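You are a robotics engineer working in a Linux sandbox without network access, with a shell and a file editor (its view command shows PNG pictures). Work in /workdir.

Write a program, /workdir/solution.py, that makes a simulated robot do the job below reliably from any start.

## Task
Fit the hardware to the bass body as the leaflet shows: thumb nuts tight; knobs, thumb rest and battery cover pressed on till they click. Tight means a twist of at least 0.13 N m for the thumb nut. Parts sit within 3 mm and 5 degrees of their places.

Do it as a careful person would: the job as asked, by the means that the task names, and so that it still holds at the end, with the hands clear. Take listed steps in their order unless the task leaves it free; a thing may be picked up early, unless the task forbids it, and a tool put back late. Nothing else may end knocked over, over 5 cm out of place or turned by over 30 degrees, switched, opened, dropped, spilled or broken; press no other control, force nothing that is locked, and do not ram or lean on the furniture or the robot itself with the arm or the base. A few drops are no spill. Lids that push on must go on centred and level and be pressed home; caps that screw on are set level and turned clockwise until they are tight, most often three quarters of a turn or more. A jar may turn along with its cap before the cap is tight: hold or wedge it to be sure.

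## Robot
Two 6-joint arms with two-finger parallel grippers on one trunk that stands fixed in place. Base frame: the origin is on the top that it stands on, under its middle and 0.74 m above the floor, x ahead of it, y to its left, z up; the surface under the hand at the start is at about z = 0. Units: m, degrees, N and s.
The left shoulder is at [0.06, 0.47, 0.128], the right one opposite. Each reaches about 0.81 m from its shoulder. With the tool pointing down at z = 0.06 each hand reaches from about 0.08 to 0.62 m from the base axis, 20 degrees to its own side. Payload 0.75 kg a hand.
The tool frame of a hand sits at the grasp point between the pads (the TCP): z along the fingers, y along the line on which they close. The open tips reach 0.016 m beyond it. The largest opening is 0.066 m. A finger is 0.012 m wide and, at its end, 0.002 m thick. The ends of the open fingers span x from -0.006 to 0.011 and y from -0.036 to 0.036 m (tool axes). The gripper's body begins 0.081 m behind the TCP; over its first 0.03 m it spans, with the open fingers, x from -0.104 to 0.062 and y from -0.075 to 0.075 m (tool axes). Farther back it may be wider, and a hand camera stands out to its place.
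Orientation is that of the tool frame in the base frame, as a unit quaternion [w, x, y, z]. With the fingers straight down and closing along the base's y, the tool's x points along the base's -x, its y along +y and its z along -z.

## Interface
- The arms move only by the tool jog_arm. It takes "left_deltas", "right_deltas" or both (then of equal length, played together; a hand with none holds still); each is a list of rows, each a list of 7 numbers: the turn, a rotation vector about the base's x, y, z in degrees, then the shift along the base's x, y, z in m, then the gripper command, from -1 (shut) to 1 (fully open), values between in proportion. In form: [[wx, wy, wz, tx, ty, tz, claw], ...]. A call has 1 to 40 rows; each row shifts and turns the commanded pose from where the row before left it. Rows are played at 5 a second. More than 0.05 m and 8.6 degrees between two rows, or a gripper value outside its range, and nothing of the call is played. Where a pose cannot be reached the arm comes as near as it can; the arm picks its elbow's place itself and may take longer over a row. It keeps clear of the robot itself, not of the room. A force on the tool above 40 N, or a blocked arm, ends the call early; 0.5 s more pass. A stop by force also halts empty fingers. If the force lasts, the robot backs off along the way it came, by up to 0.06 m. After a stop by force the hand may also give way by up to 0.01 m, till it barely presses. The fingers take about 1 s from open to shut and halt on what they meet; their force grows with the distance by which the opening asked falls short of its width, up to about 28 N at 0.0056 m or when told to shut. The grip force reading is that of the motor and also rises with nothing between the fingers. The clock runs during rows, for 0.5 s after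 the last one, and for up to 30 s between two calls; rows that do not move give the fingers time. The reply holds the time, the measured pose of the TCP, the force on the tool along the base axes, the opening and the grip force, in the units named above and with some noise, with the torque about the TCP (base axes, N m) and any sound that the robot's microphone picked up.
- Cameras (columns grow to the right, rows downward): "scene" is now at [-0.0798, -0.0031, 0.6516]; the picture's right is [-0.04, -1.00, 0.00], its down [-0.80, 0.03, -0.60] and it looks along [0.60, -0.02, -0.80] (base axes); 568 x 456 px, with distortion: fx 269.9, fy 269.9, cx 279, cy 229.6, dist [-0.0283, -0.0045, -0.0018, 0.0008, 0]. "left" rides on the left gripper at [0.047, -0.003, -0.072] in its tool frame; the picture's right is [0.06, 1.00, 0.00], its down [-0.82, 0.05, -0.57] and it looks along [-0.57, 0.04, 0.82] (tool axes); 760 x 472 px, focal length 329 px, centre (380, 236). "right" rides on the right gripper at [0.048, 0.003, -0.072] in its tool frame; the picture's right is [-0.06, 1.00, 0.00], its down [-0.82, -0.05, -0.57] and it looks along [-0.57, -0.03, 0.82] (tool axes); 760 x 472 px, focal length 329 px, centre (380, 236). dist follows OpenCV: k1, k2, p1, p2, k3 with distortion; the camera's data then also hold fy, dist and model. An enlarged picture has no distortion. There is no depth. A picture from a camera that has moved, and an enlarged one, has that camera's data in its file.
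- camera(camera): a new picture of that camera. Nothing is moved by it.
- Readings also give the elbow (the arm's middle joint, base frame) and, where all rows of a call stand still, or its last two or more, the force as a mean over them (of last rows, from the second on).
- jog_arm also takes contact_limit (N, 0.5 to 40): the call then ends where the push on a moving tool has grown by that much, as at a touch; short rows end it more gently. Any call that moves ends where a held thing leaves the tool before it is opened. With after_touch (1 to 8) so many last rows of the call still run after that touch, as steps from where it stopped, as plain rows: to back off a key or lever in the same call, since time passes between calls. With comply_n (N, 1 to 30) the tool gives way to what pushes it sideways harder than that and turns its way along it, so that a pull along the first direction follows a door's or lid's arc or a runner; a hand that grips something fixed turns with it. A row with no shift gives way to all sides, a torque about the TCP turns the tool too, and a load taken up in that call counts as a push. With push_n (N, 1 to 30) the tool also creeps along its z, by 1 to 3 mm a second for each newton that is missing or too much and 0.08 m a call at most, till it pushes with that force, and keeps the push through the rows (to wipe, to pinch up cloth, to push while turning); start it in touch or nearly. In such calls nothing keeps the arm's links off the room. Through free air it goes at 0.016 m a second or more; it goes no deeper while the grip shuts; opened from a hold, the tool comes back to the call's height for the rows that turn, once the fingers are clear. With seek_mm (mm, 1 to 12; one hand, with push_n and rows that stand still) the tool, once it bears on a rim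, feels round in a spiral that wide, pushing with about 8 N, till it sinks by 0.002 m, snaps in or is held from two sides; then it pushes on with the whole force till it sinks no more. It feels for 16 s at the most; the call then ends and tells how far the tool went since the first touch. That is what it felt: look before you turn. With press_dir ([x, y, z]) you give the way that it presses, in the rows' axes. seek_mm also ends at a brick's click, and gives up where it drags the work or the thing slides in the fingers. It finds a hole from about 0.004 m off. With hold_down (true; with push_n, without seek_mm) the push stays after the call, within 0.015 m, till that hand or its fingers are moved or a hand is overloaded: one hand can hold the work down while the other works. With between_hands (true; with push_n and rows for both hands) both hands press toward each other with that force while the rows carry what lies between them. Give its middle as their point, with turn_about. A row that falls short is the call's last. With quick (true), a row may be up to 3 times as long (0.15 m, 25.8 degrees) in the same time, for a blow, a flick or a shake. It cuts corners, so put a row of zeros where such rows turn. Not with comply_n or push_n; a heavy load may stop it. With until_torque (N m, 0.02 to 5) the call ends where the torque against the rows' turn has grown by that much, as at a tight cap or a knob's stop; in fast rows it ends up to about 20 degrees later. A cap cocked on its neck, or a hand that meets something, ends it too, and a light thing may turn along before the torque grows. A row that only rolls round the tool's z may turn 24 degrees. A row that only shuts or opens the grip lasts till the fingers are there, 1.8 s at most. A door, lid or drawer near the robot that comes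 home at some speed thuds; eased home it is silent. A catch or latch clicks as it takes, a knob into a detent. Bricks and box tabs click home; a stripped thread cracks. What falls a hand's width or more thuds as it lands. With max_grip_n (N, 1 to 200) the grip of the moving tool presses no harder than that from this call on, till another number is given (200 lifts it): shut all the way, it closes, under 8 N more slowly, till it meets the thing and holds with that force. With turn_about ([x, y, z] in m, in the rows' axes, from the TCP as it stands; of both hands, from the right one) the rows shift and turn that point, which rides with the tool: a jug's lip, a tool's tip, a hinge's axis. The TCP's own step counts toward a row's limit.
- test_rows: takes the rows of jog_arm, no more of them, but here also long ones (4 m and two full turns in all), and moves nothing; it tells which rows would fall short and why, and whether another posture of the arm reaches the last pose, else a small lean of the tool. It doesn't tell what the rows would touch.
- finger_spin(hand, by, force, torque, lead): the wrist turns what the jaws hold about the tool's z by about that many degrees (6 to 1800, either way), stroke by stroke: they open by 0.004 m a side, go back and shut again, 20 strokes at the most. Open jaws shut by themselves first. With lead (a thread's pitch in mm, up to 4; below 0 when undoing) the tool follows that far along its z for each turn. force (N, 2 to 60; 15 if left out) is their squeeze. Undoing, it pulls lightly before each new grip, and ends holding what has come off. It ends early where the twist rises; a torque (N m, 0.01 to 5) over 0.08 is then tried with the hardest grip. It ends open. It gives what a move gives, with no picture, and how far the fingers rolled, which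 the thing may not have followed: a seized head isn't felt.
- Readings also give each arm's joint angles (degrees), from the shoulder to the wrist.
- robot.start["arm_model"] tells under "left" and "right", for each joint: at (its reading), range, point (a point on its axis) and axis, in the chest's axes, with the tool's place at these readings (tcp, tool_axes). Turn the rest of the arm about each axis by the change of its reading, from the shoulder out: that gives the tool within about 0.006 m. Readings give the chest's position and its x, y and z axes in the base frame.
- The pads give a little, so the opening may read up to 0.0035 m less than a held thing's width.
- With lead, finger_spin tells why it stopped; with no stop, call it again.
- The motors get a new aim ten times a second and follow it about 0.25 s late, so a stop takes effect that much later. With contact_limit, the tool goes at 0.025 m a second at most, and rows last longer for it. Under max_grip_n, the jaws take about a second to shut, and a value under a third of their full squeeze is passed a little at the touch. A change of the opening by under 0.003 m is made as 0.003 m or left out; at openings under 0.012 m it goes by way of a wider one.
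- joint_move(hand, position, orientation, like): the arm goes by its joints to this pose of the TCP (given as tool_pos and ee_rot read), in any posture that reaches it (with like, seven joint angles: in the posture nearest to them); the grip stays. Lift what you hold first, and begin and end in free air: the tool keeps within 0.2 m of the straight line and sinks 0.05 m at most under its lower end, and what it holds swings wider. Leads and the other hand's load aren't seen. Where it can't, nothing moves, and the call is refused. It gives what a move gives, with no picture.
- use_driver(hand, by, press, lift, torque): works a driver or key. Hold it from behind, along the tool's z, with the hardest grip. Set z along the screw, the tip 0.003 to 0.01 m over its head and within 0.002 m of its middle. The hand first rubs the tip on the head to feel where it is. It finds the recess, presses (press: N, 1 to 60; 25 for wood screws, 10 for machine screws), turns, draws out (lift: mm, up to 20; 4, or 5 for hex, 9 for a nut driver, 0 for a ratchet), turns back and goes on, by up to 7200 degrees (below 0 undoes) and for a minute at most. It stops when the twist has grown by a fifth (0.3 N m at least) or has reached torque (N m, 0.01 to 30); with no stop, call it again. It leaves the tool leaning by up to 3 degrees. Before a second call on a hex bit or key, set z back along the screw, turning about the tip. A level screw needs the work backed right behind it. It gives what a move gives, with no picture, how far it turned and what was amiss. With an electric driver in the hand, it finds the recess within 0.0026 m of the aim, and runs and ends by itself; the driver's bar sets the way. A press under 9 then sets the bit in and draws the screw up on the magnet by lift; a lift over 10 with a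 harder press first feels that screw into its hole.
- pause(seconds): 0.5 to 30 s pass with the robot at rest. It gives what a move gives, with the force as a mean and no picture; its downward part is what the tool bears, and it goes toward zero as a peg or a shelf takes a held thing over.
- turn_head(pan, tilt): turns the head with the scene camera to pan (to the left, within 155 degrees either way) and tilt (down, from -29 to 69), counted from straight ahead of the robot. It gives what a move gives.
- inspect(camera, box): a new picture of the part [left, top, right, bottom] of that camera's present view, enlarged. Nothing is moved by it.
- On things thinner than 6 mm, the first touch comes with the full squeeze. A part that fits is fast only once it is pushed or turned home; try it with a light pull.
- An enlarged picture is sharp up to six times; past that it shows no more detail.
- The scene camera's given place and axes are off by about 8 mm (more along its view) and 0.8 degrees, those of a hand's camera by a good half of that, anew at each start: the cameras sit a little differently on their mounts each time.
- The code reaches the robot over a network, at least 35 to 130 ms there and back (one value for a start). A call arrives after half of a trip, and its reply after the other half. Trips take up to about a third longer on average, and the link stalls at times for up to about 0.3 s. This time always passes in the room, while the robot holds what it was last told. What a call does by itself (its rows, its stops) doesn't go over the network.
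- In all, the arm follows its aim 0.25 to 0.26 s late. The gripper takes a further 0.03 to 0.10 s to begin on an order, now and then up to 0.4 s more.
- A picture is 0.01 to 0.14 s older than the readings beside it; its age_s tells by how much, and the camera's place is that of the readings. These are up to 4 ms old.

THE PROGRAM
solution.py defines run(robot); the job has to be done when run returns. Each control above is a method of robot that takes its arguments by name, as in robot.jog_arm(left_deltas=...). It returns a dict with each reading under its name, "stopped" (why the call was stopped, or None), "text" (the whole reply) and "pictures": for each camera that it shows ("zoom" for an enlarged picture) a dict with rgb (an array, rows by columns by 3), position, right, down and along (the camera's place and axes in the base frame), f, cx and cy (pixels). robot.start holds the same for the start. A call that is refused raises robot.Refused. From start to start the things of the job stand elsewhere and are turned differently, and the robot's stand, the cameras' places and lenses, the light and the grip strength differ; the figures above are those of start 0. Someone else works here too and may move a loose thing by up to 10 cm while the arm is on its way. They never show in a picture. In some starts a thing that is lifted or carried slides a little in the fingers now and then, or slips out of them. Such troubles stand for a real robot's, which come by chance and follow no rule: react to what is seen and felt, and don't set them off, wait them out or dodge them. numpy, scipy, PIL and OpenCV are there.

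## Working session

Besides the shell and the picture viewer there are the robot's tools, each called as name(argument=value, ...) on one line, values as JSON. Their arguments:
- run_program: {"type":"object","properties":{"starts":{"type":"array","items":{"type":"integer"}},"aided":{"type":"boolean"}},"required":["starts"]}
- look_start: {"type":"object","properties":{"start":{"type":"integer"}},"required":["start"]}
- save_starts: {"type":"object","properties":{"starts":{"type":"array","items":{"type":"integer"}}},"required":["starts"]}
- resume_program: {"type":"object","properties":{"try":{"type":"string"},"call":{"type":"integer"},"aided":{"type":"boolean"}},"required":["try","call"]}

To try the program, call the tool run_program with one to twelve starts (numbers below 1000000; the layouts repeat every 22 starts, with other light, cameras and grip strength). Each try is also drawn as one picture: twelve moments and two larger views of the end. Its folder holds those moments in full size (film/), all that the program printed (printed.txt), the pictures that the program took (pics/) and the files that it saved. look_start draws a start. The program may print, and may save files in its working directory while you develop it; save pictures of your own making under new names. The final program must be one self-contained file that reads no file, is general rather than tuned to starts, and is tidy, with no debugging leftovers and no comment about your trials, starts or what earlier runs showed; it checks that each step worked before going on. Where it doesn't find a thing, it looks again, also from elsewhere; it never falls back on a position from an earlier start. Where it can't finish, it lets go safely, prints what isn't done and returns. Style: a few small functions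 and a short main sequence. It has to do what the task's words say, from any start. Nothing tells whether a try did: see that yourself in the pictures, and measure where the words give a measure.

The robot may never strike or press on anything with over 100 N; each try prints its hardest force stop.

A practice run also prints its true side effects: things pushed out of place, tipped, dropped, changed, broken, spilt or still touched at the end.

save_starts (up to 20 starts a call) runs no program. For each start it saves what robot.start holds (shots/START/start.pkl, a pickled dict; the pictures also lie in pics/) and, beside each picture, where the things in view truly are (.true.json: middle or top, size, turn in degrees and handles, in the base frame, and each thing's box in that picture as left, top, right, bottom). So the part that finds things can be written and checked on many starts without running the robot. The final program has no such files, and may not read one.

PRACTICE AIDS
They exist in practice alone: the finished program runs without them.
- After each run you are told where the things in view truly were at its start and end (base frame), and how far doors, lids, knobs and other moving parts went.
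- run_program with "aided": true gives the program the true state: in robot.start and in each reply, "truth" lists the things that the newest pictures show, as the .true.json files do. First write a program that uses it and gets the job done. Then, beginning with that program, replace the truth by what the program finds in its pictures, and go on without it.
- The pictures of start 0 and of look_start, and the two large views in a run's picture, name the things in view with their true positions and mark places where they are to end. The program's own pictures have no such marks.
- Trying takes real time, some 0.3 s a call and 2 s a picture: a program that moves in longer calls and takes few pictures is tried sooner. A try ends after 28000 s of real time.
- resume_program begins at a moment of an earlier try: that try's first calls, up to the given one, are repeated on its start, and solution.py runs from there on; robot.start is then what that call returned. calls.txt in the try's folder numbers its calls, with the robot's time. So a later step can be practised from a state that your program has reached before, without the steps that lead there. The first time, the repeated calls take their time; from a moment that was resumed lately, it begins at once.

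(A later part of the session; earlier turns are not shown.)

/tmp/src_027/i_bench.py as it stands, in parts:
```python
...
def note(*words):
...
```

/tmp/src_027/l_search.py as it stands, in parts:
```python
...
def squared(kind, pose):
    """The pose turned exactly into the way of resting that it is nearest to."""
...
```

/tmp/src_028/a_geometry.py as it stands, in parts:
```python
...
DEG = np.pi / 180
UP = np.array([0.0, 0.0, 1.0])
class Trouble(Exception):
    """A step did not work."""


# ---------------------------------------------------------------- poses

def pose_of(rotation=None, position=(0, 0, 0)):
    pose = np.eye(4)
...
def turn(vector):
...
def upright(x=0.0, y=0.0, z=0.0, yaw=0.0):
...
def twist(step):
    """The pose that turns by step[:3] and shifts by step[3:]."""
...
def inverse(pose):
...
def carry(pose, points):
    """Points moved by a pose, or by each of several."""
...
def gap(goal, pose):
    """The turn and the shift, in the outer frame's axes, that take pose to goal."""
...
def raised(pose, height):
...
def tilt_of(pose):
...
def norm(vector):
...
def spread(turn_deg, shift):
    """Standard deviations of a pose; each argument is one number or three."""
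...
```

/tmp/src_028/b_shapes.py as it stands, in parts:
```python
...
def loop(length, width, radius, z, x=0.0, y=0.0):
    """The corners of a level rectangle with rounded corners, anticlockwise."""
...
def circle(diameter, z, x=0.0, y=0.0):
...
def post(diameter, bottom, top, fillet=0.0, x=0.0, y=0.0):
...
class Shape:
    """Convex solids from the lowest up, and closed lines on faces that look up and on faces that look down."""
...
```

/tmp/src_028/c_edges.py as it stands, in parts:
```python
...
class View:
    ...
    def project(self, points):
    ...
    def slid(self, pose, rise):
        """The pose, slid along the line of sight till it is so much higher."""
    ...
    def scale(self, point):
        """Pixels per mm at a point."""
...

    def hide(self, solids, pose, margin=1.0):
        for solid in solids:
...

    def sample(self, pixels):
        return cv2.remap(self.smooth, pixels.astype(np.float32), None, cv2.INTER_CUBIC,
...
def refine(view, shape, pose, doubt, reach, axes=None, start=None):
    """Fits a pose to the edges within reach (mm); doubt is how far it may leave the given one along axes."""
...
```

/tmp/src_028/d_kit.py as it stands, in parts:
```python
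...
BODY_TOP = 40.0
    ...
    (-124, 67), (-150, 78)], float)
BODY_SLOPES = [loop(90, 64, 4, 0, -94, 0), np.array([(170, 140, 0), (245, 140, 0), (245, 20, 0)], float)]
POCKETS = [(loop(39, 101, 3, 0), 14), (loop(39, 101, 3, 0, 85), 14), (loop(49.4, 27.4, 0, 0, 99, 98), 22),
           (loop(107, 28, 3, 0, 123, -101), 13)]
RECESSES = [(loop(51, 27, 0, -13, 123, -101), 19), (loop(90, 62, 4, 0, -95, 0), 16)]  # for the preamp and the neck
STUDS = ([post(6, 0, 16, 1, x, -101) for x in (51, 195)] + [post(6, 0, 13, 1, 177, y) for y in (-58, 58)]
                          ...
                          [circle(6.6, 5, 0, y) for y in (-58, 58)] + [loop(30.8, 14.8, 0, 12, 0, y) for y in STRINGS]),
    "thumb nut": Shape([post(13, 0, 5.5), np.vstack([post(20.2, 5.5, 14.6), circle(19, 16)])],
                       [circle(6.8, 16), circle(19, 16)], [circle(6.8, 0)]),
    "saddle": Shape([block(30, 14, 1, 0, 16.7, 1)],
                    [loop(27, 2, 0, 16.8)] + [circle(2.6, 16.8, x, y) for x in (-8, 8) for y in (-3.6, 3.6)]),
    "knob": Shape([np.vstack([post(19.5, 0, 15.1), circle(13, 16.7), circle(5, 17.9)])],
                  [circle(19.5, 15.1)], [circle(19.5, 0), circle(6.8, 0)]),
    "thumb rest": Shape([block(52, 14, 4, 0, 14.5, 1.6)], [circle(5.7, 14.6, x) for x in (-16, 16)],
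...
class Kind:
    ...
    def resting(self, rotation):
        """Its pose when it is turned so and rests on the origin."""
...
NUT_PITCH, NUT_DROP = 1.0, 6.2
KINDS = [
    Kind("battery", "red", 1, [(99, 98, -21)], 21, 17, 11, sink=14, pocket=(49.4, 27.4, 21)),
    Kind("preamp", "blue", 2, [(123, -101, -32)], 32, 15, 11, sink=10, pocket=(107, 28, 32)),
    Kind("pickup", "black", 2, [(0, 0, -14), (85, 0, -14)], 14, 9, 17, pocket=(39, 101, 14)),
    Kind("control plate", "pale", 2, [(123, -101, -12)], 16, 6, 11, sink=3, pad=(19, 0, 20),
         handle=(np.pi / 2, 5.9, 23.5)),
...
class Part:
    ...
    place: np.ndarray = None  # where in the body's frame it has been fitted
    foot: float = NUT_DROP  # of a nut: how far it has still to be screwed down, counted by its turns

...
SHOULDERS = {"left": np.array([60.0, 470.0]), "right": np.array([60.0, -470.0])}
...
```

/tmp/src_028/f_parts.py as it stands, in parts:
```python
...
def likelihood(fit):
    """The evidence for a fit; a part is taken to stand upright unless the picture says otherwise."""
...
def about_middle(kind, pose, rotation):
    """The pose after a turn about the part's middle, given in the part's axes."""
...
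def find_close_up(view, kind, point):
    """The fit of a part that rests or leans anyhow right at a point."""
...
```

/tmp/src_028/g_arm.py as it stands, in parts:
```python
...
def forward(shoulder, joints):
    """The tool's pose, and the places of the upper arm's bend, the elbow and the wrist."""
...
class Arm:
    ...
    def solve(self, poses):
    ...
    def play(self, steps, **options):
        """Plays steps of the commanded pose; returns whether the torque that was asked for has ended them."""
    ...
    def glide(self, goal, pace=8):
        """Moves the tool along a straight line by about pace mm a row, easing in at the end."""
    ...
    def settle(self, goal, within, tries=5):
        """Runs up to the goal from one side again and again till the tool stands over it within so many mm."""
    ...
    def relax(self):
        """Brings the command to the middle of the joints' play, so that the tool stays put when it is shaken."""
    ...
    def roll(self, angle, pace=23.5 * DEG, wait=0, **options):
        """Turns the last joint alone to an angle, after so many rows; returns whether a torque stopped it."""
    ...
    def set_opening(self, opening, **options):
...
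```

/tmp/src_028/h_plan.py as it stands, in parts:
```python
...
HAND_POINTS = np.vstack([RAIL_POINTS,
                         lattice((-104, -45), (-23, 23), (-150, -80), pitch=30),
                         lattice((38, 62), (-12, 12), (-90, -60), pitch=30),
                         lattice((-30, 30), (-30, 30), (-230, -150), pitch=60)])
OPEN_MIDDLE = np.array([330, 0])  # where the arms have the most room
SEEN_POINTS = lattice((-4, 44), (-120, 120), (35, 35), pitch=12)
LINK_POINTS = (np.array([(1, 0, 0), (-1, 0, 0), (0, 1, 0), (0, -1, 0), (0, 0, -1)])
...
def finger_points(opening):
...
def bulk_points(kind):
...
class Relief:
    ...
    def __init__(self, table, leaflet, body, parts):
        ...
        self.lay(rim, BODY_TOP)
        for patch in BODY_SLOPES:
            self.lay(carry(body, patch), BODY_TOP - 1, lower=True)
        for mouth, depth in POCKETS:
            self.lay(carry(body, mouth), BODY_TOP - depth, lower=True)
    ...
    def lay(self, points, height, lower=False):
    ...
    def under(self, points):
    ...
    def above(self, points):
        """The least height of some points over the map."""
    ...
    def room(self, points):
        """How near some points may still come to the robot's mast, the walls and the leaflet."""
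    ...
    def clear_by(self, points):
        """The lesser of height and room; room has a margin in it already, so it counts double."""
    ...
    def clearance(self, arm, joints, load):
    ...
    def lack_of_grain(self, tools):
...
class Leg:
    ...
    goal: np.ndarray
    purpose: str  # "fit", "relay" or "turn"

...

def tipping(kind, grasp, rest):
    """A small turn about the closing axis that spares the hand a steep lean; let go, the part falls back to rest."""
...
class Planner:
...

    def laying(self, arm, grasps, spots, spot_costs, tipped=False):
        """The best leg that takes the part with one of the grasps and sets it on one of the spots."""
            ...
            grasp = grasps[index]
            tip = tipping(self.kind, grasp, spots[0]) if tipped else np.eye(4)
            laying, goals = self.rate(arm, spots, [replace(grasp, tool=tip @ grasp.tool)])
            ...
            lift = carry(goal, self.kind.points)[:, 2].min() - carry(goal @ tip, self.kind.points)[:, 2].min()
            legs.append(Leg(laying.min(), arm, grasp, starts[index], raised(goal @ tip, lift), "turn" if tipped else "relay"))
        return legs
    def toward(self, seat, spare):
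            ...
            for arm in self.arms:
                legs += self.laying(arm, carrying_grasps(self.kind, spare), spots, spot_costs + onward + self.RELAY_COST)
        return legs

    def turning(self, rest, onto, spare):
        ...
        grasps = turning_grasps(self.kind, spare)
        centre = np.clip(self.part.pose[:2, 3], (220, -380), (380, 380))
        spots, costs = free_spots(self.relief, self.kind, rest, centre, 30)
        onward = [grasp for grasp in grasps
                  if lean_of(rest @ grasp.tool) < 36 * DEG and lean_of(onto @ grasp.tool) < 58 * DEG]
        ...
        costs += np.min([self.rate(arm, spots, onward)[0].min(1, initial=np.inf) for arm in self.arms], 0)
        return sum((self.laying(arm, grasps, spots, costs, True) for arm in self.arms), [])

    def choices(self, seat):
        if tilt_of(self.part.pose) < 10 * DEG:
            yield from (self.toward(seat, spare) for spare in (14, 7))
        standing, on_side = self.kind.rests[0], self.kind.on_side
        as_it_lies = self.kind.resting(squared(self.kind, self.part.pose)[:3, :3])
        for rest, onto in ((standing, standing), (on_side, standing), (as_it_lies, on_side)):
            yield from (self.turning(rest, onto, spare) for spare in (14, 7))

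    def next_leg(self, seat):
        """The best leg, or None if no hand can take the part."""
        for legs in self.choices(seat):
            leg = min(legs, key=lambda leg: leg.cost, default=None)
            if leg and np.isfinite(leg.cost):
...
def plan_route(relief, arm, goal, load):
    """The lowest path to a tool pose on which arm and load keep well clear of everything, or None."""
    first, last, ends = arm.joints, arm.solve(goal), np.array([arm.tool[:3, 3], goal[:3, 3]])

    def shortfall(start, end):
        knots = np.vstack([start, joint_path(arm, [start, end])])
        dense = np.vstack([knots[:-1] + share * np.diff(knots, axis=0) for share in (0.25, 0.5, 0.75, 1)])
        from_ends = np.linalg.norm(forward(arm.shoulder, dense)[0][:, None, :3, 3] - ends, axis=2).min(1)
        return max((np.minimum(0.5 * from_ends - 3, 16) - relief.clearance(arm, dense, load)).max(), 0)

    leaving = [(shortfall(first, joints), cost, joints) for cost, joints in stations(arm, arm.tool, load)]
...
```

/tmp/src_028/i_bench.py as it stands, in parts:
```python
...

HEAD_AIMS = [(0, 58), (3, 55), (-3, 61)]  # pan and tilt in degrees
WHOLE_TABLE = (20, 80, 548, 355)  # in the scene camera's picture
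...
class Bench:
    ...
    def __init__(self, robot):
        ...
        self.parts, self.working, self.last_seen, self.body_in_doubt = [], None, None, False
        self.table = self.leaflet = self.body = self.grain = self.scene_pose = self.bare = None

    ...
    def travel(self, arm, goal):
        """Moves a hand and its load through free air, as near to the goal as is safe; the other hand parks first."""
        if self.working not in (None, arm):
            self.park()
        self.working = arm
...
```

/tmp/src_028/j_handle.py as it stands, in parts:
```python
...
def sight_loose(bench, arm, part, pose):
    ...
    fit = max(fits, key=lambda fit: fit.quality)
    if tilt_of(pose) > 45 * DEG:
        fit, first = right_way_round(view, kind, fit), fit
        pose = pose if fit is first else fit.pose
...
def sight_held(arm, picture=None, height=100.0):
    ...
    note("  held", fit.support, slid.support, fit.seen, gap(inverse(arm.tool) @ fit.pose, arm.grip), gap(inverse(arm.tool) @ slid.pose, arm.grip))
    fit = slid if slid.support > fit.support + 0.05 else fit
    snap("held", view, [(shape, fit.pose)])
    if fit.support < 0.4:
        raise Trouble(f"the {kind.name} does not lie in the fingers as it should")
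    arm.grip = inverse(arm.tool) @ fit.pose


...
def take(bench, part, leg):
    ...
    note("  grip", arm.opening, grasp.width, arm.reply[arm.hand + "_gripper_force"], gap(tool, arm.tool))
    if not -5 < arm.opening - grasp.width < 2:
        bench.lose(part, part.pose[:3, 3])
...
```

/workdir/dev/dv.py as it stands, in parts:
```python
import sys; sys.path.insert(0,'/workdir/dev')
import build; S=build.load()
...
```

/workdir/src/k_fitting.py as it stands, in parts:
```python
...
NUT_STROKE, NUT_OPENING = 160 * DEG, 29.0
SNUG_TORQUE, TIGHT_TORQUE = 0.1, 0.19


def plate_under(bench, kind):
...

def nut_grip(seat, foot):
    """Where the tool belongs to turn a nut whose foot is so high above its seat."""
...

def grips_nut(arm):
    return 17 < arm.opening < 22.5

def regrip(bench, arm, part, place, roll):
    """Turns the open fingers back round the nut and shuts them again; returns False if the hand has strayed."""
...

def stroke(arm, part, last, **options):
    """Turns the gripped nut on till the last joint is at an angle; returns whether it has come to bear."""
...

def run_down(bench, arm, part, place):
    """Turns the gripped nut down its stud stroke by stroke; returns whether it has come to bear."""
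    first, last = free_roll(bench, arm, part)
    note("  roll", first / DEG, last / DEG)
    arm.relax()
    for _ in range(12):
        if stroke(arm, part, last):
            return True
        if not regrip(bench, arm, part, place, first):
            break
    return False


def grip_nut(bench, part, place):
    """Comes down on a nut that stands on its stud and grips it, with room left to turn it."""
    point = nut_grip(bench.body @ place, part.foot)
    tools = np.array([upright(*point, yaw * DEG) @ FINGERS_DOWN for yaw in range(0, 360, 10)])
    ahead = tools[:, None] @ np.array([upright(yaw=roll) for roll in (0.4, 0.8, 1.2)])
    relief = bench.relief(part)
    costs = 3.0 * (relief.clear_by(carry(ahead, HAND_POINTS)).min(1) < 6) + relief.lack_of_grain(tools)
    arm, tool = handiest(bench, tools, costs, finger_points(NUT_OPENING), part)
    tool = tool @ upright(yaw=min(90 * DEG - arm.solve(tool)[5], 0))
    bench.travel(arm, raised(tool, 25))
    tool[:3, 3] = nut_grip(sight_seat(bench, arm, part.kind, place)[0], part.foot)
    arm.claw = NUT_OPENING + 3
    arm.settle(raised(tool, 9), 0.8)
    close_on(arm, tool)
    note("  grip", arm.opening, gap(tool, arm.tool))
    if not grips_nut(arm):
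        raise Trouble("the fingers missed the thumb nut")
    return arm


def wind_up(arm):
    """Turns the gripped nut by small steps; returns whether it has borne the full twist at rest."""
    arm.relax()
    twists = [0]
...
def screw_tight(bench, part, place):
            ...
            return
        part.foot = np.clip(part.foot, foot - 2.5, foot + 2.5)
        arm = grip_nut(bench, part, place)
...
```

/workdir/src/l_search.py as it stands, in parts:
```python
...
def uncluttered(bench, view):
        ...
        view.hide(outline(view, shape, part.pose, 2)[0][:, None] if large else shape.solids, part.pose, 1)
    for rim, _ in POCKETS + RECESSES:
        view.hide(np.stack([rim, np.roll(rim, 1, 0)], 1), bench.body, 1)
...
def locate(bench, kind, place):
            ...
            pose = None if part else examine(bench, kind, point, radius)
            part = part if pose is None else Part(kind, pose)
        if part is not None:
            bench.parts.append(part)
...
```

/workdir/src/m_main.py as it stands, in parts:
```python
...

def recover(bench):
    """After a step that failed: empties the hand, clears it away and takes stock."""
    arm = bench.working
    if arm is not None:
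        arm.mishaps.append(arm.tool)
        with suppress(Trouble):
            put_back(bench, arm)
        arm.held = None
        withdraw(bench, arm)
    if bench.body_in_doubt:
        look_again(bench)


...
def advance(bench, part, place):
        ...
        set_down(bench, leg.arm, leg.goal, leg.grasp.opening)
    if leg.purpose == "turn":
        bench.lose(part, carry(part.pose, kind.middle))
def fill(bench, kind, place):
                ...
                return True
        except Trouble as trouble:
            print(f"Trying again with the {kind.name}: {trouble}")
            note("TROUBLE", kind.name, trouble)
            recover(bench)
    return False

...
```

View /tmp/a.png

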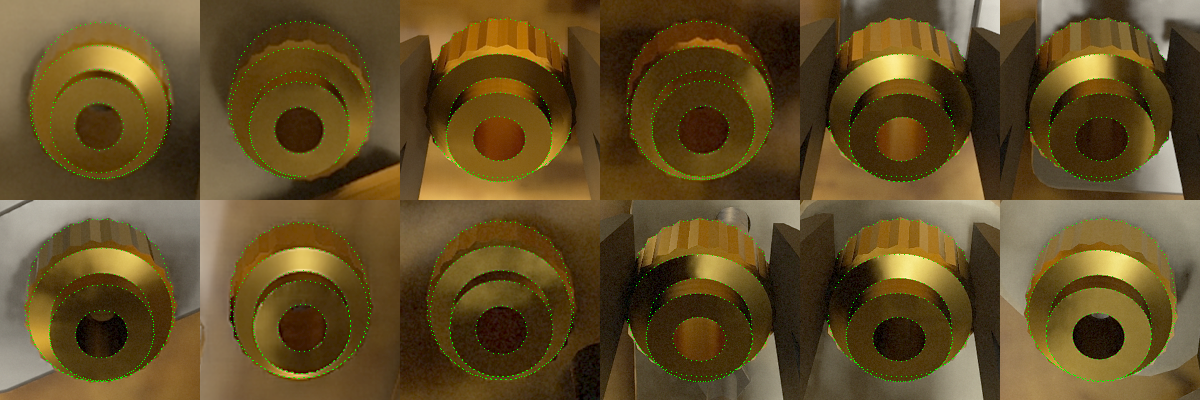

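```bash
cd /workdir; cat > /tmp/e1.py <<'E'
import sys; sys.path.insert(0,'/workdir/dev')
from ed import *
sub('d_kit.py','''Shape([post(13, 0, 5.5), np.vstack([post(20.2, 5.5, 14.6), circle(19, 16)])],
                       [circle(6.8, 16), circle(19, 16)], [circle(6.8, 0)]),''',
'''Shape([post(13.5, 0, 3.9),
                        np.vstack([circle(13.5, 3.9), circle(19.2, 4.9), post(20.2, 6, 14.6), circle(19, 16)])],
                       [circle(6.8, 16), circle(19, 16)], [circle(6.8, 0), circle(13.5, 0), circle(19.2, 4.9)]),''',
'BODY_SLOPES = [loop(90, 64, 4, 0, -94, 0), np.array([(170, 140, 0), (245, 140, 0), (245, 20, 0)], float)]',
'BODY_SLOPE = np.array([(170, 140, 0), (245, 140, 0), (245, 20, 0)], float)',
'''RECESSES = [(loop(51, 27, 0, -13, 123, -101), 19), (loop(90, 62, 4, 0, -95, 0), 16)]  # for the preamp and the neck''',
'''PREAMP_WELL, NECK_POCKET = (loop(51, 27, 0, -13, 123, -101), 19), (loop(90, 62, 4, 0, -95, 0), 16)''',
'''    foot: float = NUT_DROP  #''','''    fallen: bool = False  # whether it may lie another way up than it did
    foot: float = NUT_DROP  #''')
sub('l_search.py','POCKETS + RECESSES','POCKETS + [PREAMP_WELL, NECK_POCKET]','Part(kind, pose)\n','Part(kind, pose, fallen=True)\n')
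sub('h_plan.py','''        for patch in BODY_SLOPES:
            self.lay(carry(body, patch), BODY_TOP - 1, lower=True)
        for mouth, depth in POCKETS:''','''        for mouth, depth in POCKETS + [NECK_POCKET, (BODY_SLOPE, 1)]:''',
'''    first, last, ends = arm.joints, arm.solve(goal), np.array([arm.tool[:3, 3], goal[:3, 3]])
''','''    first, last, ends = arm.joints, arm.solve(goal), np.array([arm.tool[:3, 3], goal[:3, 3]])
    at_ends = np.minimum([relief.clearance(arm, first, load), 0], -3)
''','''        from_ends = np.linalg.norm(forward(arm.shoulder, dense)[0][:, None, :3, 3] - ends, axis=2).min(1)
        return max((np.minimum(0.5 * from_ends - 3, 16) - relief.clearance(arm, dense, load)).max(), 0)''',
'''        from_ends = np.linalg.norm(forward(arm.shoulder, dense)[0][:, None, :3, 3] - ends, axis=2)
        wanted = np.minimum((at_ends + from_ends * np.where(at_ends < -8, 0.9, 0.5)).min(1), 16)
        return max((wanted - relief.clearance(arm, dense, load)).max(), 0)''',
'''def tipping(''','''def skewed(grasp, angle):
    """The grasp with the hand leaning toward one finger, and so much deeper that the other still takes hold."""
    pivot = pose_of(None, TIPS)
    tool = grasp.tool @ pivot @ twist(np.r_[angle, 0, 0, 0, 0, grasp.width / 3 * np.sin(abs(angle))]) @ inverse(pivot)
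    return replace(grasp, tool=tool, cost=grasp.cost + abs(angle) / (5 * DEG))


def tipping(''',
'''    def laying(self, arm, grasps, spots, spot_costs, tipped=False):''','''    def laying(self, arm, grasps, spots, spot_costs, purpose):''',
'''tipping(self.kind, grasp, spots[0]) if tipped else''','''tipping(self.kind, grasp, spots[0]) if purpose == "turn" else''',
'''raised(goal @ tip, lift), "turn" if tipped else "relay"))''','''raised(goal @ tip, lift), purpose))''',
'''                legs += self.laying(arm, carrying_grasps(self.kind, spare), spots, spot_costs + onward + self.RELAY_COST)
''','''                legs += self.laying(arm, carrying_grasps(self.kind, spare), spots,
                                    spot_costs + onward + self.RELAY_COST, "relay")
''','''spots, costs, True) for arm in self.arms), [])
''','''spots, costs, "turn") for arm in self.arms), [])

    def fetching(self, rest, spare):
        """Legs that bring a part which the pads cannot meet squarely out into the open, as it lies."""
        standing = tilt_of(self.part.pose) < 10 * DEG
        grasps = [skewed(grasp, angle * DEG) for angle in (0, 8, -8, 15, -15, 22, -22)
                  for grasp in (carrying_grasps if standing else turning_grasps)(self.kind, spare)]
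        spots, costs = free_spots(self.relief, self.kind, rest, np.clip(self.part.pose[:2, 3], *EASY_REACH), 30)
        return sum((self.laying(arm, grasps, spots, costs, "fetch") for arm in self.arms), [])
''','''        centre = np.clip(self.part.pose[:2, 3], (220, -380), (380, 380))
        spots, costs = free_spots(self.relief, self.kind, rest, centre, 30)
''','''        spots, costs = free_spots(self.relief, self.kind, rest, np.clip(self.part.pose[:2, 3], *EASY_REACH), 30)
''','''SEEN_POINTS =''','''EASY_REACH = (220, -380), (380, 380)
SEEN_POINTS =''','"fit", "relay" or "turn"','"fit", "relay", "turn" or "fetch"')
cut('h_plan.py','    def choices(self, seat):','    def next_leg','''    def choices(self, seat):
        """Lists of legs, from the most direct kind to the most roundabout."""
        standing, on_side, spares = self.kind.rests[0], self.kind.on_side, (14, 7)
        as_it_lies = self.kind.resting(squared(self.kind, self.part.pose)[:3, :3])
        if tilt_of(self.part.pose) < 10 * DEG:
            yield from (self.toward(seat, spare) for spare in spares)
            yield from (self.fetching(standing, spare) for spare in spares)
        for rest, onto in ((standing, standing), (on_side, standing), (as_it_lies, on_side)):
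            yield from (self.turning(rest, onto, spare) for spare in spares)
        yield from (self.fetching(as_it_lies, spare) for spare in spares)

''')
cut('c_edges.py','    def hide(self','    def sample','''    def in_front(self, points):
        """Points whose hull is that part of the given points' hull which lies in front of the camera."""
        depth = (points - self.pose[:3, 3]) @ self.pose[:3, 2] - 8
        front, back = points[depth > 0], points[depth <= 0]
        shares = depth[depth > 0, None] / (depth[depth > 0, None] - depth[depth <= 0])
        return np.vstack([front, (front[:, None] + shares[..., None] * (back - front[:, None])).reshape(-1, 3)])

    def hide(self, solids, pose, margin=1.0):
        for points in (self.in_front(carry(pose, solid)) for solid in solids):
            if len(points):
                hull = cv2.convexHull(np.rint(self.project(points)).astype(np.int32))
                cv2.fillConvexPoly(self.hidden, hull, 1)
                cv2.polylines(self.hidden, [hull], True, 1, int(2 * margin * self.scale(points.mean(0))) + 1)

''')
sub('j_handle.py','''    if tilt_of(pose) > 45 * DEG:
''','''    if part.fallen:
''','''    fit = slid if slid.support > fit.support + 0.05 else fit
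''','''    fit = slid if slid.support > fit.support + 0.05 else fit
    if fit.support < 0.65:
        skews = [pivot @ twist(np.r_[skew * DEG, 0, 0, 0, 0, 0]) @ inverse(pivot) @ pose for skew in (-20, -10, 10, 20)]
        fit = max([fit] + [refine(view, shape, start, spread((5, 4, 1.5), 2), 2.5, axes) for start in skews],
                  key=lambda other: other.support + 0.1 * (other is fit))
''','''    if not -5 < arm.opening - grasp.width < 2:''','''    if not -5 < arm.opening - grasp.width < 2 + 3 * (leg.purpose == "fetch"):''')
sub('m_main.py','''    if leg.purpose == "turn":''','''    if leg.purpose in ("turn", "fetch"):''')
# time budget
sub('a_geometry.py','''    """A step did not work."""
''','''    """A step did not work."""


class OutOfTime(Exception):
    """The job has taken far longer than it should."""
''')
sub('i_bench.py','''        if self.working not in (None, arm):
''','''        if arm.reply["time"] > self.deadline:
            raise OutOfTime("the job takes too long")
        if self.working not in (None, arm):
''','''        self.table = self.leaflet''','''        self.deadline = robot.start["time"] + TIME_ALLOWED
        self.table = self.leaflet''','''HEAD_AIMS =''','''TIME_ALLOWED = 4000  # seconds
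HEAD_AIMS =''')
sub('m_main.py','''    except Trouble as trouble:
        print(f"Stopped: {trouble}")
    if bench.working is not None:
        withdraw(bench, bench.working)
''','''    except (Trouble, OutOfTime) as trouble:
        print(f"Stopped: {trouble}")
    bench.deadline = np.inf
    clear_away(bench)
''','''def recover(bench):
    """After a step that failed: empties the hand, clears it away and takes stock."""
    arm = bench.working
    if arm is not None:
        arm.mishaps.append(arm.tool)
        with suppress(Trouble):
            put_back(bench, arm)
        arm.held = None
        withdraw(bench, arm)
    if bench.body_in_doubt:
        look_again(bench)
''','''def clear_away(bench):
    """Empties the working hand and parks it."""
    arm = bench.working
    if arm is not None:
        with suppress(Trouble):
            put_back(bench, arm)
        arm.held = None
        withdraw(bench, arm)


def recover(bench):
    """After a step that failed: notes where it did, clears the hand away and takes stock."""
    if bench.working is not None:
        bench.working.mishaps.append(bench.working.tool)
    clear_away(bench)
    if bench.body_in_doubt:
        with suppress(Trouble):
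            look_again(bench)
''')
# nuts
cut('k_fitting.py','def nut_grip(','def grips_nut','''def nut_grip(seat, foot, axis):
    """Where a tool that points along an axis belongs, to turn a nut whose foot is so high above its seat."""
    tips = max(foot + 5.5, 9 + 10 * norm(axis[:2]))
    return carry(seat, (0, 0, tips + 4)) - (TIPS[2] - 4) * axis


''')
cut('k_fitting.py','def regrip(','def stroke(','''def regrip(bench, arm, part, place, roll, axis):
    """Turns the open fingers back round the nut and shuts them again; returns False if the hand has strayed."""
    body, _ = bench.sight_body(arm)
    seat = (bench.body if body is None else body) @ place
    goal = nut_grip(seat, part.foot, axis)

    def would_scrape():
        swept = bench.body @ place @ inverse(seat) @ arm.tool @ part.kind.turns
        return bench.relief(part).above(carry(swept, finger_points(NUT_OPENING))).min() < 0.5

    note("  after", goal - arm.tool[:3, 3])
    if would_scrape():
        arm.set_opening(NUT_OPENING)
        arm.glide(pose_of(arm.tool[:3, :3], goal + UP), 4)
        arm.relax()
        note("  lifted", goal - arm.tool[:3, 3])
        if would_scrape() or norm(goal[:2] - arm.tool[:2, 3]) > 3.5:
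            return False
    arm.claw = NUT_OPENING
    arm.roll(roll, wait=3)
    miss = goal - arm.tool[:3, 3]
    note("  regrip", np.r_[0, 0, 0, miss])
    if norm(miss[:2]) > 3.5 or not -3.5 < miss[2] < 6:
        return False
    arm.claw = 0
    arm.play([np.r_[0.5 * np.cross(arm.tool[:3, 2], axis), 0.6 * miss]] + [np.zeros(6)] * 4)
    return grips_nut(arm)


''')
cut('k_fitting.py','def run_down(','def wind_up(','''def run_down(bench, arm, part, place):
    """Turns the gripped nut down its stud stroke by stroke; returns whether it has come to bear."""
    (first, last), axis = free_roll(bench, arm, part), arm.tool[:3, 2]
    note("  roll", first / DEG, last / DEG, lean_of(arm.tool) / DEG)
    arm.relax()
    for _ in range(12):
        if stroke(arm, part, last):
            return True
        if part.foot < OVERRUN or not regrip(bench, arm, part, place, first, axis):
            break
    return False


def grip_nut(bench, part, place):
    """Comes down on a nut that stands on its stud and grips it, with room left to turn it."""
    leans = [np.zeros(3)] + [lean * DEG * side for lean in (2.5, 5, 8, 11) for side in circle(2, 0)[::2]]
    tools = np.array([pose_of(turn(lean)) @ upright(yaw=yaw * DEG) @ FINGERS_DOWN
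                      for lean in leans for yaw in range(0, 360, 10)])
    tools[:, :3, 3] = [nut_grip(bench.body @ place, part.foot, axis) for axis in tools[:, :3, 2]]
    ahead = tools[:, None] @ np.array([upright(yaw=roll) for roll in (0.4, 0.8, 1.2)])
    relief = bench.relief(part)
    costs = 3.0 * (relief.clear_by(carry(ahead, HAND_POINTS)).min(1) < 6) + relief.lack_of_grain(tools)
    arm, tool = handiest(bench, tools, costs + lean_of(tools) / (3 * DEG), finger_points(NUT_OPENING), part)
    tool = tool @ upright(yaw=min(90 * DEG - arm.solve(tool)[5], 0))
    bench.travel(arm, raised(tool, 25))
    tool[:3, 3] = nut_grip(sight_seat(bench, arm, part.kind, place)[0], part.foot, tool[:3, 2])
    arm.claw = NUT_OPENING + 3
    arm.settle(raised(tool, 9), 0.8)
    close_on(arm, tool)
    note("  grip", arm.opening, gap(tool, arm.tool))
    if not grips_nut(arm):
        raise Trouble("the fingers missed the thumb nut")
    return arm


''')
sub('k_fitting.py','''        part.foot = np.clip(part.foot''','''        if part.foot < OVERRUN and not snug and not -2 < foot < 4:
            part.pose, part.place, part.fallen = raised(part.pose, NUT_DROP), None, True
            raise Trouble("the thumb nut does not follow its thread")
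        part.foot = np.clip(part.foot''','''SNUG_TORQUE, TIGHT_TORQUE = 0.1, 0.19
''','''SNUG_TORQUE, TIGHT_TORQUE = 0.1, 0.19
OVERRUN = -2.0  # a nut that has been turned so far past its seat is looked at again
''','''    for _ in range(12):
        foot = sight_fitted''','''    for _ in range(16):
        foot = sight_fitted''')
E
python3 /tmp/e1.py; python3 -c "
import sys; sys.path.insert(0,'/workdir/dev')
from dv import *
print(circle(2,0)[::2].round(2))"; cat dev/tplan.py | head -60; cat dev/build.py
```

```text
[[ 1.    0.    0.  ]
 [ 0.5   0.87  0.  ]
 [ 0.    1.    0.  ]
 [-0.87  0.5   0.  ]
 [-1.    0.    0.  ]
 [-0.5  -0.87  0.  ]
 [-0.   -1.    0.  ]
 [ 0.87 -0.5   0.  ]]
# kinematic dry run of the planner: tplan.py [drop] starts...
from dv import *
class R: pass
rb=R(); rb.start=pickle.load(open('/workdir/shots/0/start.pkl','rb'))
K={k.name:k for k in KINDS}; W=pickle.load(open('/tmp/worlds.pkl','rb')); args=sys.argv[1:]; drop='drop' in args; args=[a for a in args if a!='drop']
def world(s):
    tb,lf,B,T=W[s]; b=Bench(rb); b.table,b.leaflet,b.body=tb,lf,B; b.parts=[Part(K[n],P) for n,P in T]
    for a in b.arms:
        a.read=a.solve(parking_pose(a)); a.follow=(lambda a:lambda path:(setattr(a,'read',path[-1]),ROWS.append(len(path))))(a)
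    return b
def go(b,a,goal):
    try: b.travel(a,goal); return ''
    except Trouble: a.read=a.solve(within_reach(a,goal)); b.working=None; return '!WAY'
def leg_run(b,part,leg,place):
    a,k=leg.arm,part.kind; tool=leg.start@leg.grasp.tool; a.claw=leg.grasp.opening
    over=(carry(leg.start,k.points)[:,2].max()-carry(tool,TIPS)[2])/np.cos(lean_of(tool))
    m=go(b,a,backed_off(tool,over+25)); a.read=a.solve(raised(tool,12)); a.held=part; a.grip=inverse(leg.grasp.tool); a.opening=leg.grasp.width
    m+=go(b,a,raised(leg.goal,k.travel+22 if leg.purpose=='fit' else 20)@leg.grasp.tool); a.held=None
    part.pose=leg.goal
    if leg.purpose=='turn':
        P=squared(k,leg.goal); part.pose=raised(P,carry(leg.goal,k.points)[:,2].min()-carry(P,k.points)[:,2].min())
    if leg.purpose=='fit': part.pose=b.body@place; part.place=place
    a.read=a.solve(within_reach(a,backed_off(leg.goal@leg.grasp.tool,25)))
    return m
def bring(b,part,place):
    msg=''
    for it in range(6):
        leg=Planner(b.relief(part),b.arms,part).next_leg(b.body@place)
        if leg is None: msg+='NONE'; break
        msg+=f"{leg.arm.hand[0].upper()}"+(f"{lean_of(leg.start@leg.grasp.tool)/DEG:.0f}/" if leg.purpose=='turn' else '')+f"{lean_of(leg.goal@leg.grasp.tool)/DEG:.0f}"+('b' if leg.purpose!='fit' and leg.goal[2,3]>35 else '')+(f"c{leg.grasp.cost:.0f}" if leg.grasp.cost else "")+(f"({leg.cost:.1f})" if leg.cost>5.5 and leg.purpose=='fit' else '')
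        msg+=leg_run(b,part,leg,place)
        if leg.purpose=='fit': break
    else: msg+='LOOP'
    part.pose=b.body@place; part.place=place
    return msg
for s in W:
    if args and str(s) not in args: continue
    ROWS=[]; b=world(s); msg=''; t=time.time(); rng=np.random.default_rng(s)
    if not drop:
        for a in b.arms:
            for tool in viewpoints(b,a,8): msg+=go(b,a,tool)
    for k in KINDS:
        msg+=' '+k.name[:2]+k.name[-1]+':'
        for i,place in enumerate(k.places):
            loose=[p for p in b.parts if p.kind is k and p.place is None]
            if not loose: msg+='MISSING'; continue
            part=min(loose,key=lambda p:norm(p.pose[:2,3]-(b.body@place)[:2,3]))
            if drop and (i or 'plate' in k.name): part.pose=b.body@place; part.place=place; continue
            if drop:
                rel=b.relief(part); r=rng.integers(1,len(k.rests)); mid=part.pose[:2,3]+rng.uniform(0,1)*((b.body@place)[:2,3]-part.pose[:2,3])
                while 1:
                    P=upright(*(mid+rng.normal(0,30,2)),0,rng.uniform(0,7))@k.rests[r]; pts=carry(P,bulk_points(k)); u=rel.under(pts)
                    if u.max()==u.min() and u.max() in (0,40) and rel.room(pts)>0: part.pose=raised(P,u.max()); break
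                    mid=mid+rng.normal(0,5,2)
                msg+=f'[{r}]'
            msg+=bring(b,part,place)+','
    print(s,round(time.time()-t),'s rows',sum(ROWS),msg,flush=True)
print('MB',__import__('resource').getrusage(0).ru_maxrss//1024)
import glob,sys,os,re
def text(): return ''.join(open(f).read() for f in sorted(glob.glob('/workdir/src/*.py')))
def final(): return ''.join(l for l in text().splitlines(True) if not re.match(r'\s*(note|snap|checkpoint)\(',l))
def load(ns=None):
    import types
    m=types.ModuleType('sol'); sys.modules['sol']=m; m.note=m.snap=m.checkpoint=lambda *a,**k:None
    for f in sorted(glob.glob('/workdir/src/*.py')): exec(compile(open(f).read(),f,'exec'),m.__dict__)
    return m
if __name__=='__main__':
    t=final(); compile(t,'solution.py','exec'); open(sys.argv[1] if sys.argv[1:] else '/workdir/solution.py','w').write(t); print(len(t.splitlines()),'lines; longest',max(map(len,t.splitlines())))
```

```bash
cd /workdir; python3 - <<'E'
import sys; sys.path.insert(0,'/workdir/dev')
from ed import *
sub('k_fitting.py','''    leans = [np.zeros(3)] + [lean * DEG * side for lean in (2.5, 5, 8, 11) for side in circle(2, 0)[::2]]
''','''    sides = [carry(upright(yaw=yaw * DEG), (1, 0, 0)) for yaw in range(0, 360, 30)]
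    leans = [np.zeros(3)] + [lean * DEG * side for lean in (2.5, 5, 8, 11) for side in sides]
''')
E
cat > /tmp/tflip.py <<'E'
import sys; sys.path.insert(0,'/workdir/dev')
from dv import *
for name in ('thumb nut','knob'):
  kind=[k for k in KINDS if k.name==name][0]; out=[]
  for f in sorted(glob.glob('/workdir/runs/028_start3[3-8]/view_*_part.pkl')+glob.glob('/workdir/runs/028_start3[3-8]/view_*_close.pkl')):
    if int(f.split('view_')[1][:4])>1200: continue
    v,ex=load_view(f)
    if ex[0]!=[name]: continue
    p=ex[1][0]; a=refine(v,kind.shape,p,spread(1,3),1.5); b=refine(v,kind.shape,about_middle(kind,p,[np.pi,0,0]),spread(1,4),3.5)
    if a.support>0.55: out.append(f"{f.split('start')[1][:2]}:{f.split('view_')[1][:4]} t{tilt_of(p)/DEG:.0f} {likelihood(a):.0f}/{likelihood(b):.0f}"+('*' if likelihood(b)>likelihood(a)+3 else ''))
  print(name,' | '.join(out))
E
python3 /tmp/tflip.py; cat > /tmp/t2.py <<'E'
import sys; sys.path.insert(0,'/workdir/dev')
from dv import *
K={k.name:k for k in KINDS}
def ck(r,n):
    b,_=pickle.load(open(f'/workdir/runs/{r}/ck_{n}.pkl','rb'))
    for p in b.parts: p.kind=K[p.kind.name]
    for a in b.arms: a.mishaps=[]
    return b
def show(b,part,place):
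    t=time.time(); l=Planner(b.relief(part),b.arms,part).next_leg(b.body@place)
    print(part.kind.name,l and (l.purpose,l.arm.hand,round(l.cost,1),l.grasp.width,'lean',round(lean_of(l.start@l.grasp.tool)/DEG),'skew',round(np.arcsin((l.start@l.grasp.tool)[2,1])/DEG),carry(l.start@l.grasp.tool,TIPS).round(),l.goal[:3,3].round()),round(time.time()-t,1))
b=ck('028_start34',3); part=[p for p in b.parts if p.kind.name=='pickup' and p.place is None][0]; show(b,part,K['pickup'].places[1])
b=ck('028_start35',15); part=[p for p in b.parts if p.kind.name=='knob' and p.place is None][0]
for r in K['knob'].rests:
    part.pose=upright(345,142,24,0.5)@r; show(b,part,K['knob'].places[1])
b=ck('028_start27',12); part=[p for p in b.parts if p.kind.name=='saddle' and p.place is None][0]
for r in K['saddle'].rests:
  for y in (0,1,2): part.pose=upright(639,-342,0,y)@r; show(b,part,K['saddle'].places[2])
for n in (670,683):
    v,ex=load_view(glob.glob(f'/workdir/runs/028_start27/view_{n:04d}_*')[0]); print(v.hidden.mean()); b=ck('028_start27',12); b.parts=[p for p in b.parts if not(p.kind.name=='saddle' and p.pose[0,3]>600)]
    v.hidden[:]=0; uncluttered(b,v); print(v.hidden.mean()); f=find_close_up(v,K['saddle'],np.r_[carry(ex[1][0],K['saddle'].middle)[:2],0]); print(f.support,f.seen,f.pose[:3,3],tilt_of(f.pose)/DEG)
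E
python3 /tmp/t2.py
```

```text
thumb nut 35:0317 t0 70/31 | 35:0333 t86 28/10 | 35:0335 t86 34/6 | 35:0350 t90 55/8 | 35:0353 t90 48/0 | 35:0368 t0 71/19 | 35:0370 t0 72/32 | 35:0463 t0 68/27 | 35:0479 t90 62/2 | 35:0482 t90 52/9 | 35:0498 t0 69/21 | 35:0500 t0 68/16 | 35:0585 t0 67/28 | 35:0602 t91 63/8 | 35:0604 t91 34/14 | 35:0620 t92 23/6 | 35:0622 t92 26/10 | 35:0637 t1 73/6 | 35:0639 t1 73/34 | 35:0723 t0 76/15 | 35:0735 t0 75/28 | 36:0274 t0 64/11 | 36:0288 t0 71/22 | 36:0375 t0 67/5 | 36:0520 t1 67/19 | 36:0680 t0 56/8 | 36:0694 t0 74/28 | 37:0240 t0 65/1 | 37:0335 t0 69/13 | 37:0351 t0 67/24 | 37:0445 t0 73/24 | 37:0460 t0 63/14 | 37:0539 t0 74/21 | 37:0555 t91 4/2 | 37:0568 t2 47/81* | 37:0570 t1 26/67* | 37:0584 t0 59/96* | 38:0439 t0 71/15 | 38:0477 t55 30/-10 | 38:0489 t1 54/93* | 38:0492 t1 57/98*
knob 35:1003 t0 27/45* | 35:1036 t0 30/48* | 35:1053 t179 52/31 | 35:1066 t179 50/27 | 35:1070 t21 10/-5 | 35:1078 t179 53/33 | 35:1080 t179 48/31 | 35:1084 t179 59/35 | 35:1086 t180 53/32 | 35:1092 t81 5/1 | 35:1098 t90 3/1 | 35:1102 t93 5/-2 | 35:1173 t90 12/1 | 35:1182 t65 8/-3 | 36:0898 t0 30/41* | 36:0938 t0 29/44* | 36:0979 t0 30/45*
pickup ('fetch', 'left', np.float64(6.3), np.float64(38.0), 'lean', 18, 'skew', -8, array([655., 267.,  15.]), array([453., 312.,   0.])) 3.2
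knob ('fit', 'left', np.float64(0.0), np.float64(19.5), 'lean', 0, 'skew', 0, array([345., 142.,  29.]), array([235., -41.,  50.])) 0.1
knob ('turn', 'left', np.float64(4.2), np.float64(19.5), 'lean', 34, 'skew', 0, array([346., 141.,  31.]), array([351., 244.,  15.])) 1.8
knob ('turn', 'left', np.float64(4.2), np.float64(19.5), 'lean', 34, 'skew', 0, array([346., 141.,  32.]), array([180., 144.,  10.])) 1.8
saddle ('fetch', 'right', np.float64(9.0), np.float64(14.0), 'lean', 22, 'skew', 14, array([ 639., -342.,    8.]), array([ 365., -357.,    0.])) 2.8
saddle ('fetch', 'right', np.float64(12.8), np.float64(14.0), 'lean', 38, 'skew', 19, array([ 640., -341.,    8.]), array([ 365., -357.,    0.])) 3.0
saddle ('relay', 'right', np.float64(5.3), np.float64(30.0), 'lean', 32, 'skew', 0, array([ 639., -342.,    9.]), array([212.,  15.,   0.])) 1.9
saddle None 7.3
saddle None 7.3
saddle ('turn', 'right', np.float64(5.2), np.float64(30.0), 'lean', 34, 'skew', 0, array([ 640., -342.,    7.]), array([ 359., -353.,   13.])) 2.1
saddle None 8.2
saddle None 8.3
saddle ('turn', 'right', np.float64(5.3), np.float64(30.0), 'lean', 34, 'skew', 0, array([ 640., -342.,    5.]), array([ 357., -360.,    7.])) 2.3
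saddle ('fetch', 'right', np.float64(9.4), np.float64(14.0), 'lean', 27, 'skew', 14, array([ 640., -342.,   12.]), array([ 357., -357.,   15.])) 5.9
saddle ('turn', 'right', np.float64(5.8), np.float64(14.0), 'lean', 56, 'skew', 0, array([ 640., -341.,   14.]), array([ 507., -341.,   18.])) 3.2
saddle ('turn', 'right', np.float64(5.1), np.float64(16.7), 'lean', 34, 'skew', 0, array([ 640., -342.,   13.]), array([ 365., -356.,   12.])) 2.2
1.0
0.0
0.12179523078210298 1.0 [ 614.38 -344.38   14.17] 90.0021919642363
1.0
0.0
0.746987059223527 1.0 [ 635.  -341.4    0.4] 0.08840252700760559
```

```bash
cd /workdir; cat > /tmp/kn.py <<'E'
import sys; sys.path.insert(0,'/workdir/dev')
from dv import *
kind=KINDS[7]; ims=[]
fs=[glob.glob(f'/workdir/runs/028_start{r}/view_{n:04d}_*')[0] for r,n in (('35',1003),('35',1036),('36',898),('36',938),('35',1053),('35',1084))]
fs+=[f for f in sorted(glob.glob('/workdir/runs/02[4-7]*/view_*_close.pkl')) if pickle.load(open(f,'rb'))[4][0]==['knob']][:40]
n=0
for f in fs:
    v,ex=load_view(f); a=refine(v,kind.shape,ex[1][0],spread(1,3),1.5)
    if a.support>0.6 or n<6: ims.append(label(overlay(v,[(kind.shape,ex[1][0])],size=200,gamma=0.45,spacing=9),f.split('runs/')[1][:11]+f.split('view_')[1][:4]+f' {tilt_of(ex[1][0])/DEG:.0f}'))
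    n+=1
sheet(ims[:18],cols=6)
E
python3 /tmp/kn.py
```

```text
(no output)
```

View /tmp/a.png

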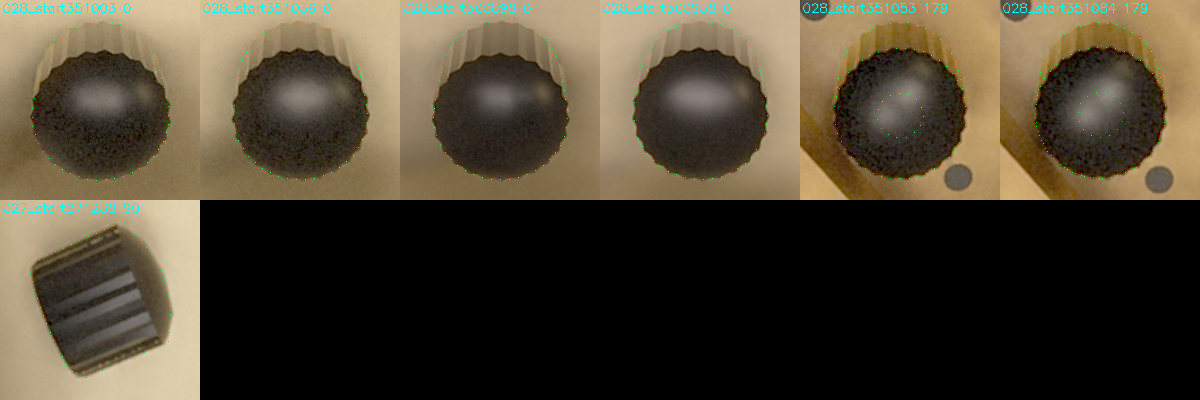

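```bash
cd /workdir; python3 - <<'E'
import sys; sys.path.insert(0,'/workdir/dev')
from ed import *
sub('d_kit.py','''Shape([np.vstack([post(19.5, 0, 15.1), circle(13, 16.7), circle(5, 17.9)])],
                  [circle(19.5, 15.1)], [circle(19.5, 0), circle(6.8, 0)]),''','''Shape([post(19.5, 0, 15.1), np.vstack([circle(19.5, 15.1), circle(13, 16.7), circle(5, 17.9)])],
                  [], [circle(19.5, 0), circle(6.8, 0)]),''')
cut('h_plan.py','def skewed(','def tipping(','''def skewed(grasp, angle, deeper):
    """The grasp with the hand leaning toward one finger."""
    pivot = pose_of(None, TIPS)
    tool = grasp.tool @ pivot @ twist(np.r_[angle, 0, 0, 0, 0, deeper]) @ inverse(pivot)
    return replace(grasp, tool=tool, cost=grasp.cost + abs(angle) / (5 * DEG) - deeper / 3)


''')
sub('h_plan.py','''        standing = tilt_of(self.part.pose) < 10 * DEG
        grasps = [skewed(grasp, angle * DEG) for angle in (0, 8, -8, 15, -15, 22, -22)
                  for grasp in (carrying_grasps if standing else turning_grasps)(self.kind, spare)]
''','''        square = (carrying_grasps if tilt_of(self.part.pose) < 10 * DEG else turning_grasps)(self.kind, spare)
        grasps = [skewed(grasp, angle * DEG, deeper) for grasp in square if lean_of(rest @ grasp.tool) < 60 * DEG
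                  for angle in (0, 8, -8, 16, -16, 24, -24) for deeper in (1 + grasp.width * abs(angle) / 180, -2.5)]
''')
E
python3 /tmp/tflip.py | tail -1; cat > dev/tdrop.py <<'E'
# first-leg feasibility for parts dropped anywhere near where they lay or on their way
from dv import *
class R: pass
rb=R(); rb.start=pickle.load(open('/workdir/shots/0/start.pkl','rb'))
K={k.name:k for k in KINDS}; W=pickle.load(open('/tmp/worlds.pkl','rb')); rng=np.random.default_rng(int(sys.argv[1])); bad=0; N=int(sys.argv[2]); T0=time.time()
for it in range(N):
    s=list(W)[rng.integers(len(W))]; tb,lf,B,T=W[s]; b=Bench(rb); b.table,b.leaflet,b.body=tb,lf,B; b.parts=[Part(K[n],P) for n,P in T]
    steps=[(k,p) for k in KINDS for p in k.places]; i=rng.integers(len(steps))
    for j,(k,place) in enumerate(steps[:i+1]):
        part=min([p for p in b.parts if p.kind is k and p.place is None],key=lambda p:norm(p.pose[:2,3]-(B@place)[:2,3]))
        if j<i: part.pose,part.place=B@place,place
    rel=b.relief(part); r=rng.integers(len(k.rests)); d=(B@place)[:2,3]-part.pose[:2,3]; mid=part.pose[:2,3]+rng.uniform(0,.8)**2*d
    for _ in range(999):
        P=upright(*(mid+rng.normal(0,35,2)),0,rng.uniform(0,7))@k.rests[r]; pts=carry(P,bulk_points(k)); u=rel.under(pts)
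        if u.max()==u.min() and u.max() in (0,24,26,40) and rel.room(pts)>-12: break
    else: continue
    part.pose=raised(P,u.max()); l=Planner(rel,b.arms,part).next_leg(B@place)
    if l is None:
        bad+=1; m=carry(part.pose,k.middle); print(s,k.name,'rest',r,m.round(),'reach',round(min(norm(m[:2]-q) for q in SHOULDERS.values())),'room',round(rel.room(pts)),'near',rel.under(pts[:,None]+circle(20,0)).max(),flush=True)
print('bad',bad,'of',N,round(time.time()-T0),'s')
E
cd dev; (timeout 280 python3 tdrop.py 1 70 > /tmp/d1.txt 2>&1 &); timeout 280 python3 tdrop.py 2 70 > /tmp/d2.txt 2>&1; sleep 15; cat /tmp/d1.txt /tmp/d2.txt
```

```text
knob 35:1003 t0 39/45* | 35:1036 t0 42/48* | 35:1053 t179 52/44 | 35:1066 t179 50/39 | 35:1070 t21 9/-5 | 35:1078 t179 53/44 | 35:1080 t179 48/41 | 35:1084 t179 59/46 | 35:1086 t180 53/44 | 35:1092 t81 3/-1 | 35:1098 t90 3/4 | 35:1173 t90 10/3 | 35:1182 t65 8/-2 | 36:0898 t0 40/41 | 36:0938 t0 41/44* | 36:0979 t0 42/45*
bad 0 of 70 79 s
bad 0 of 70 67 s
```

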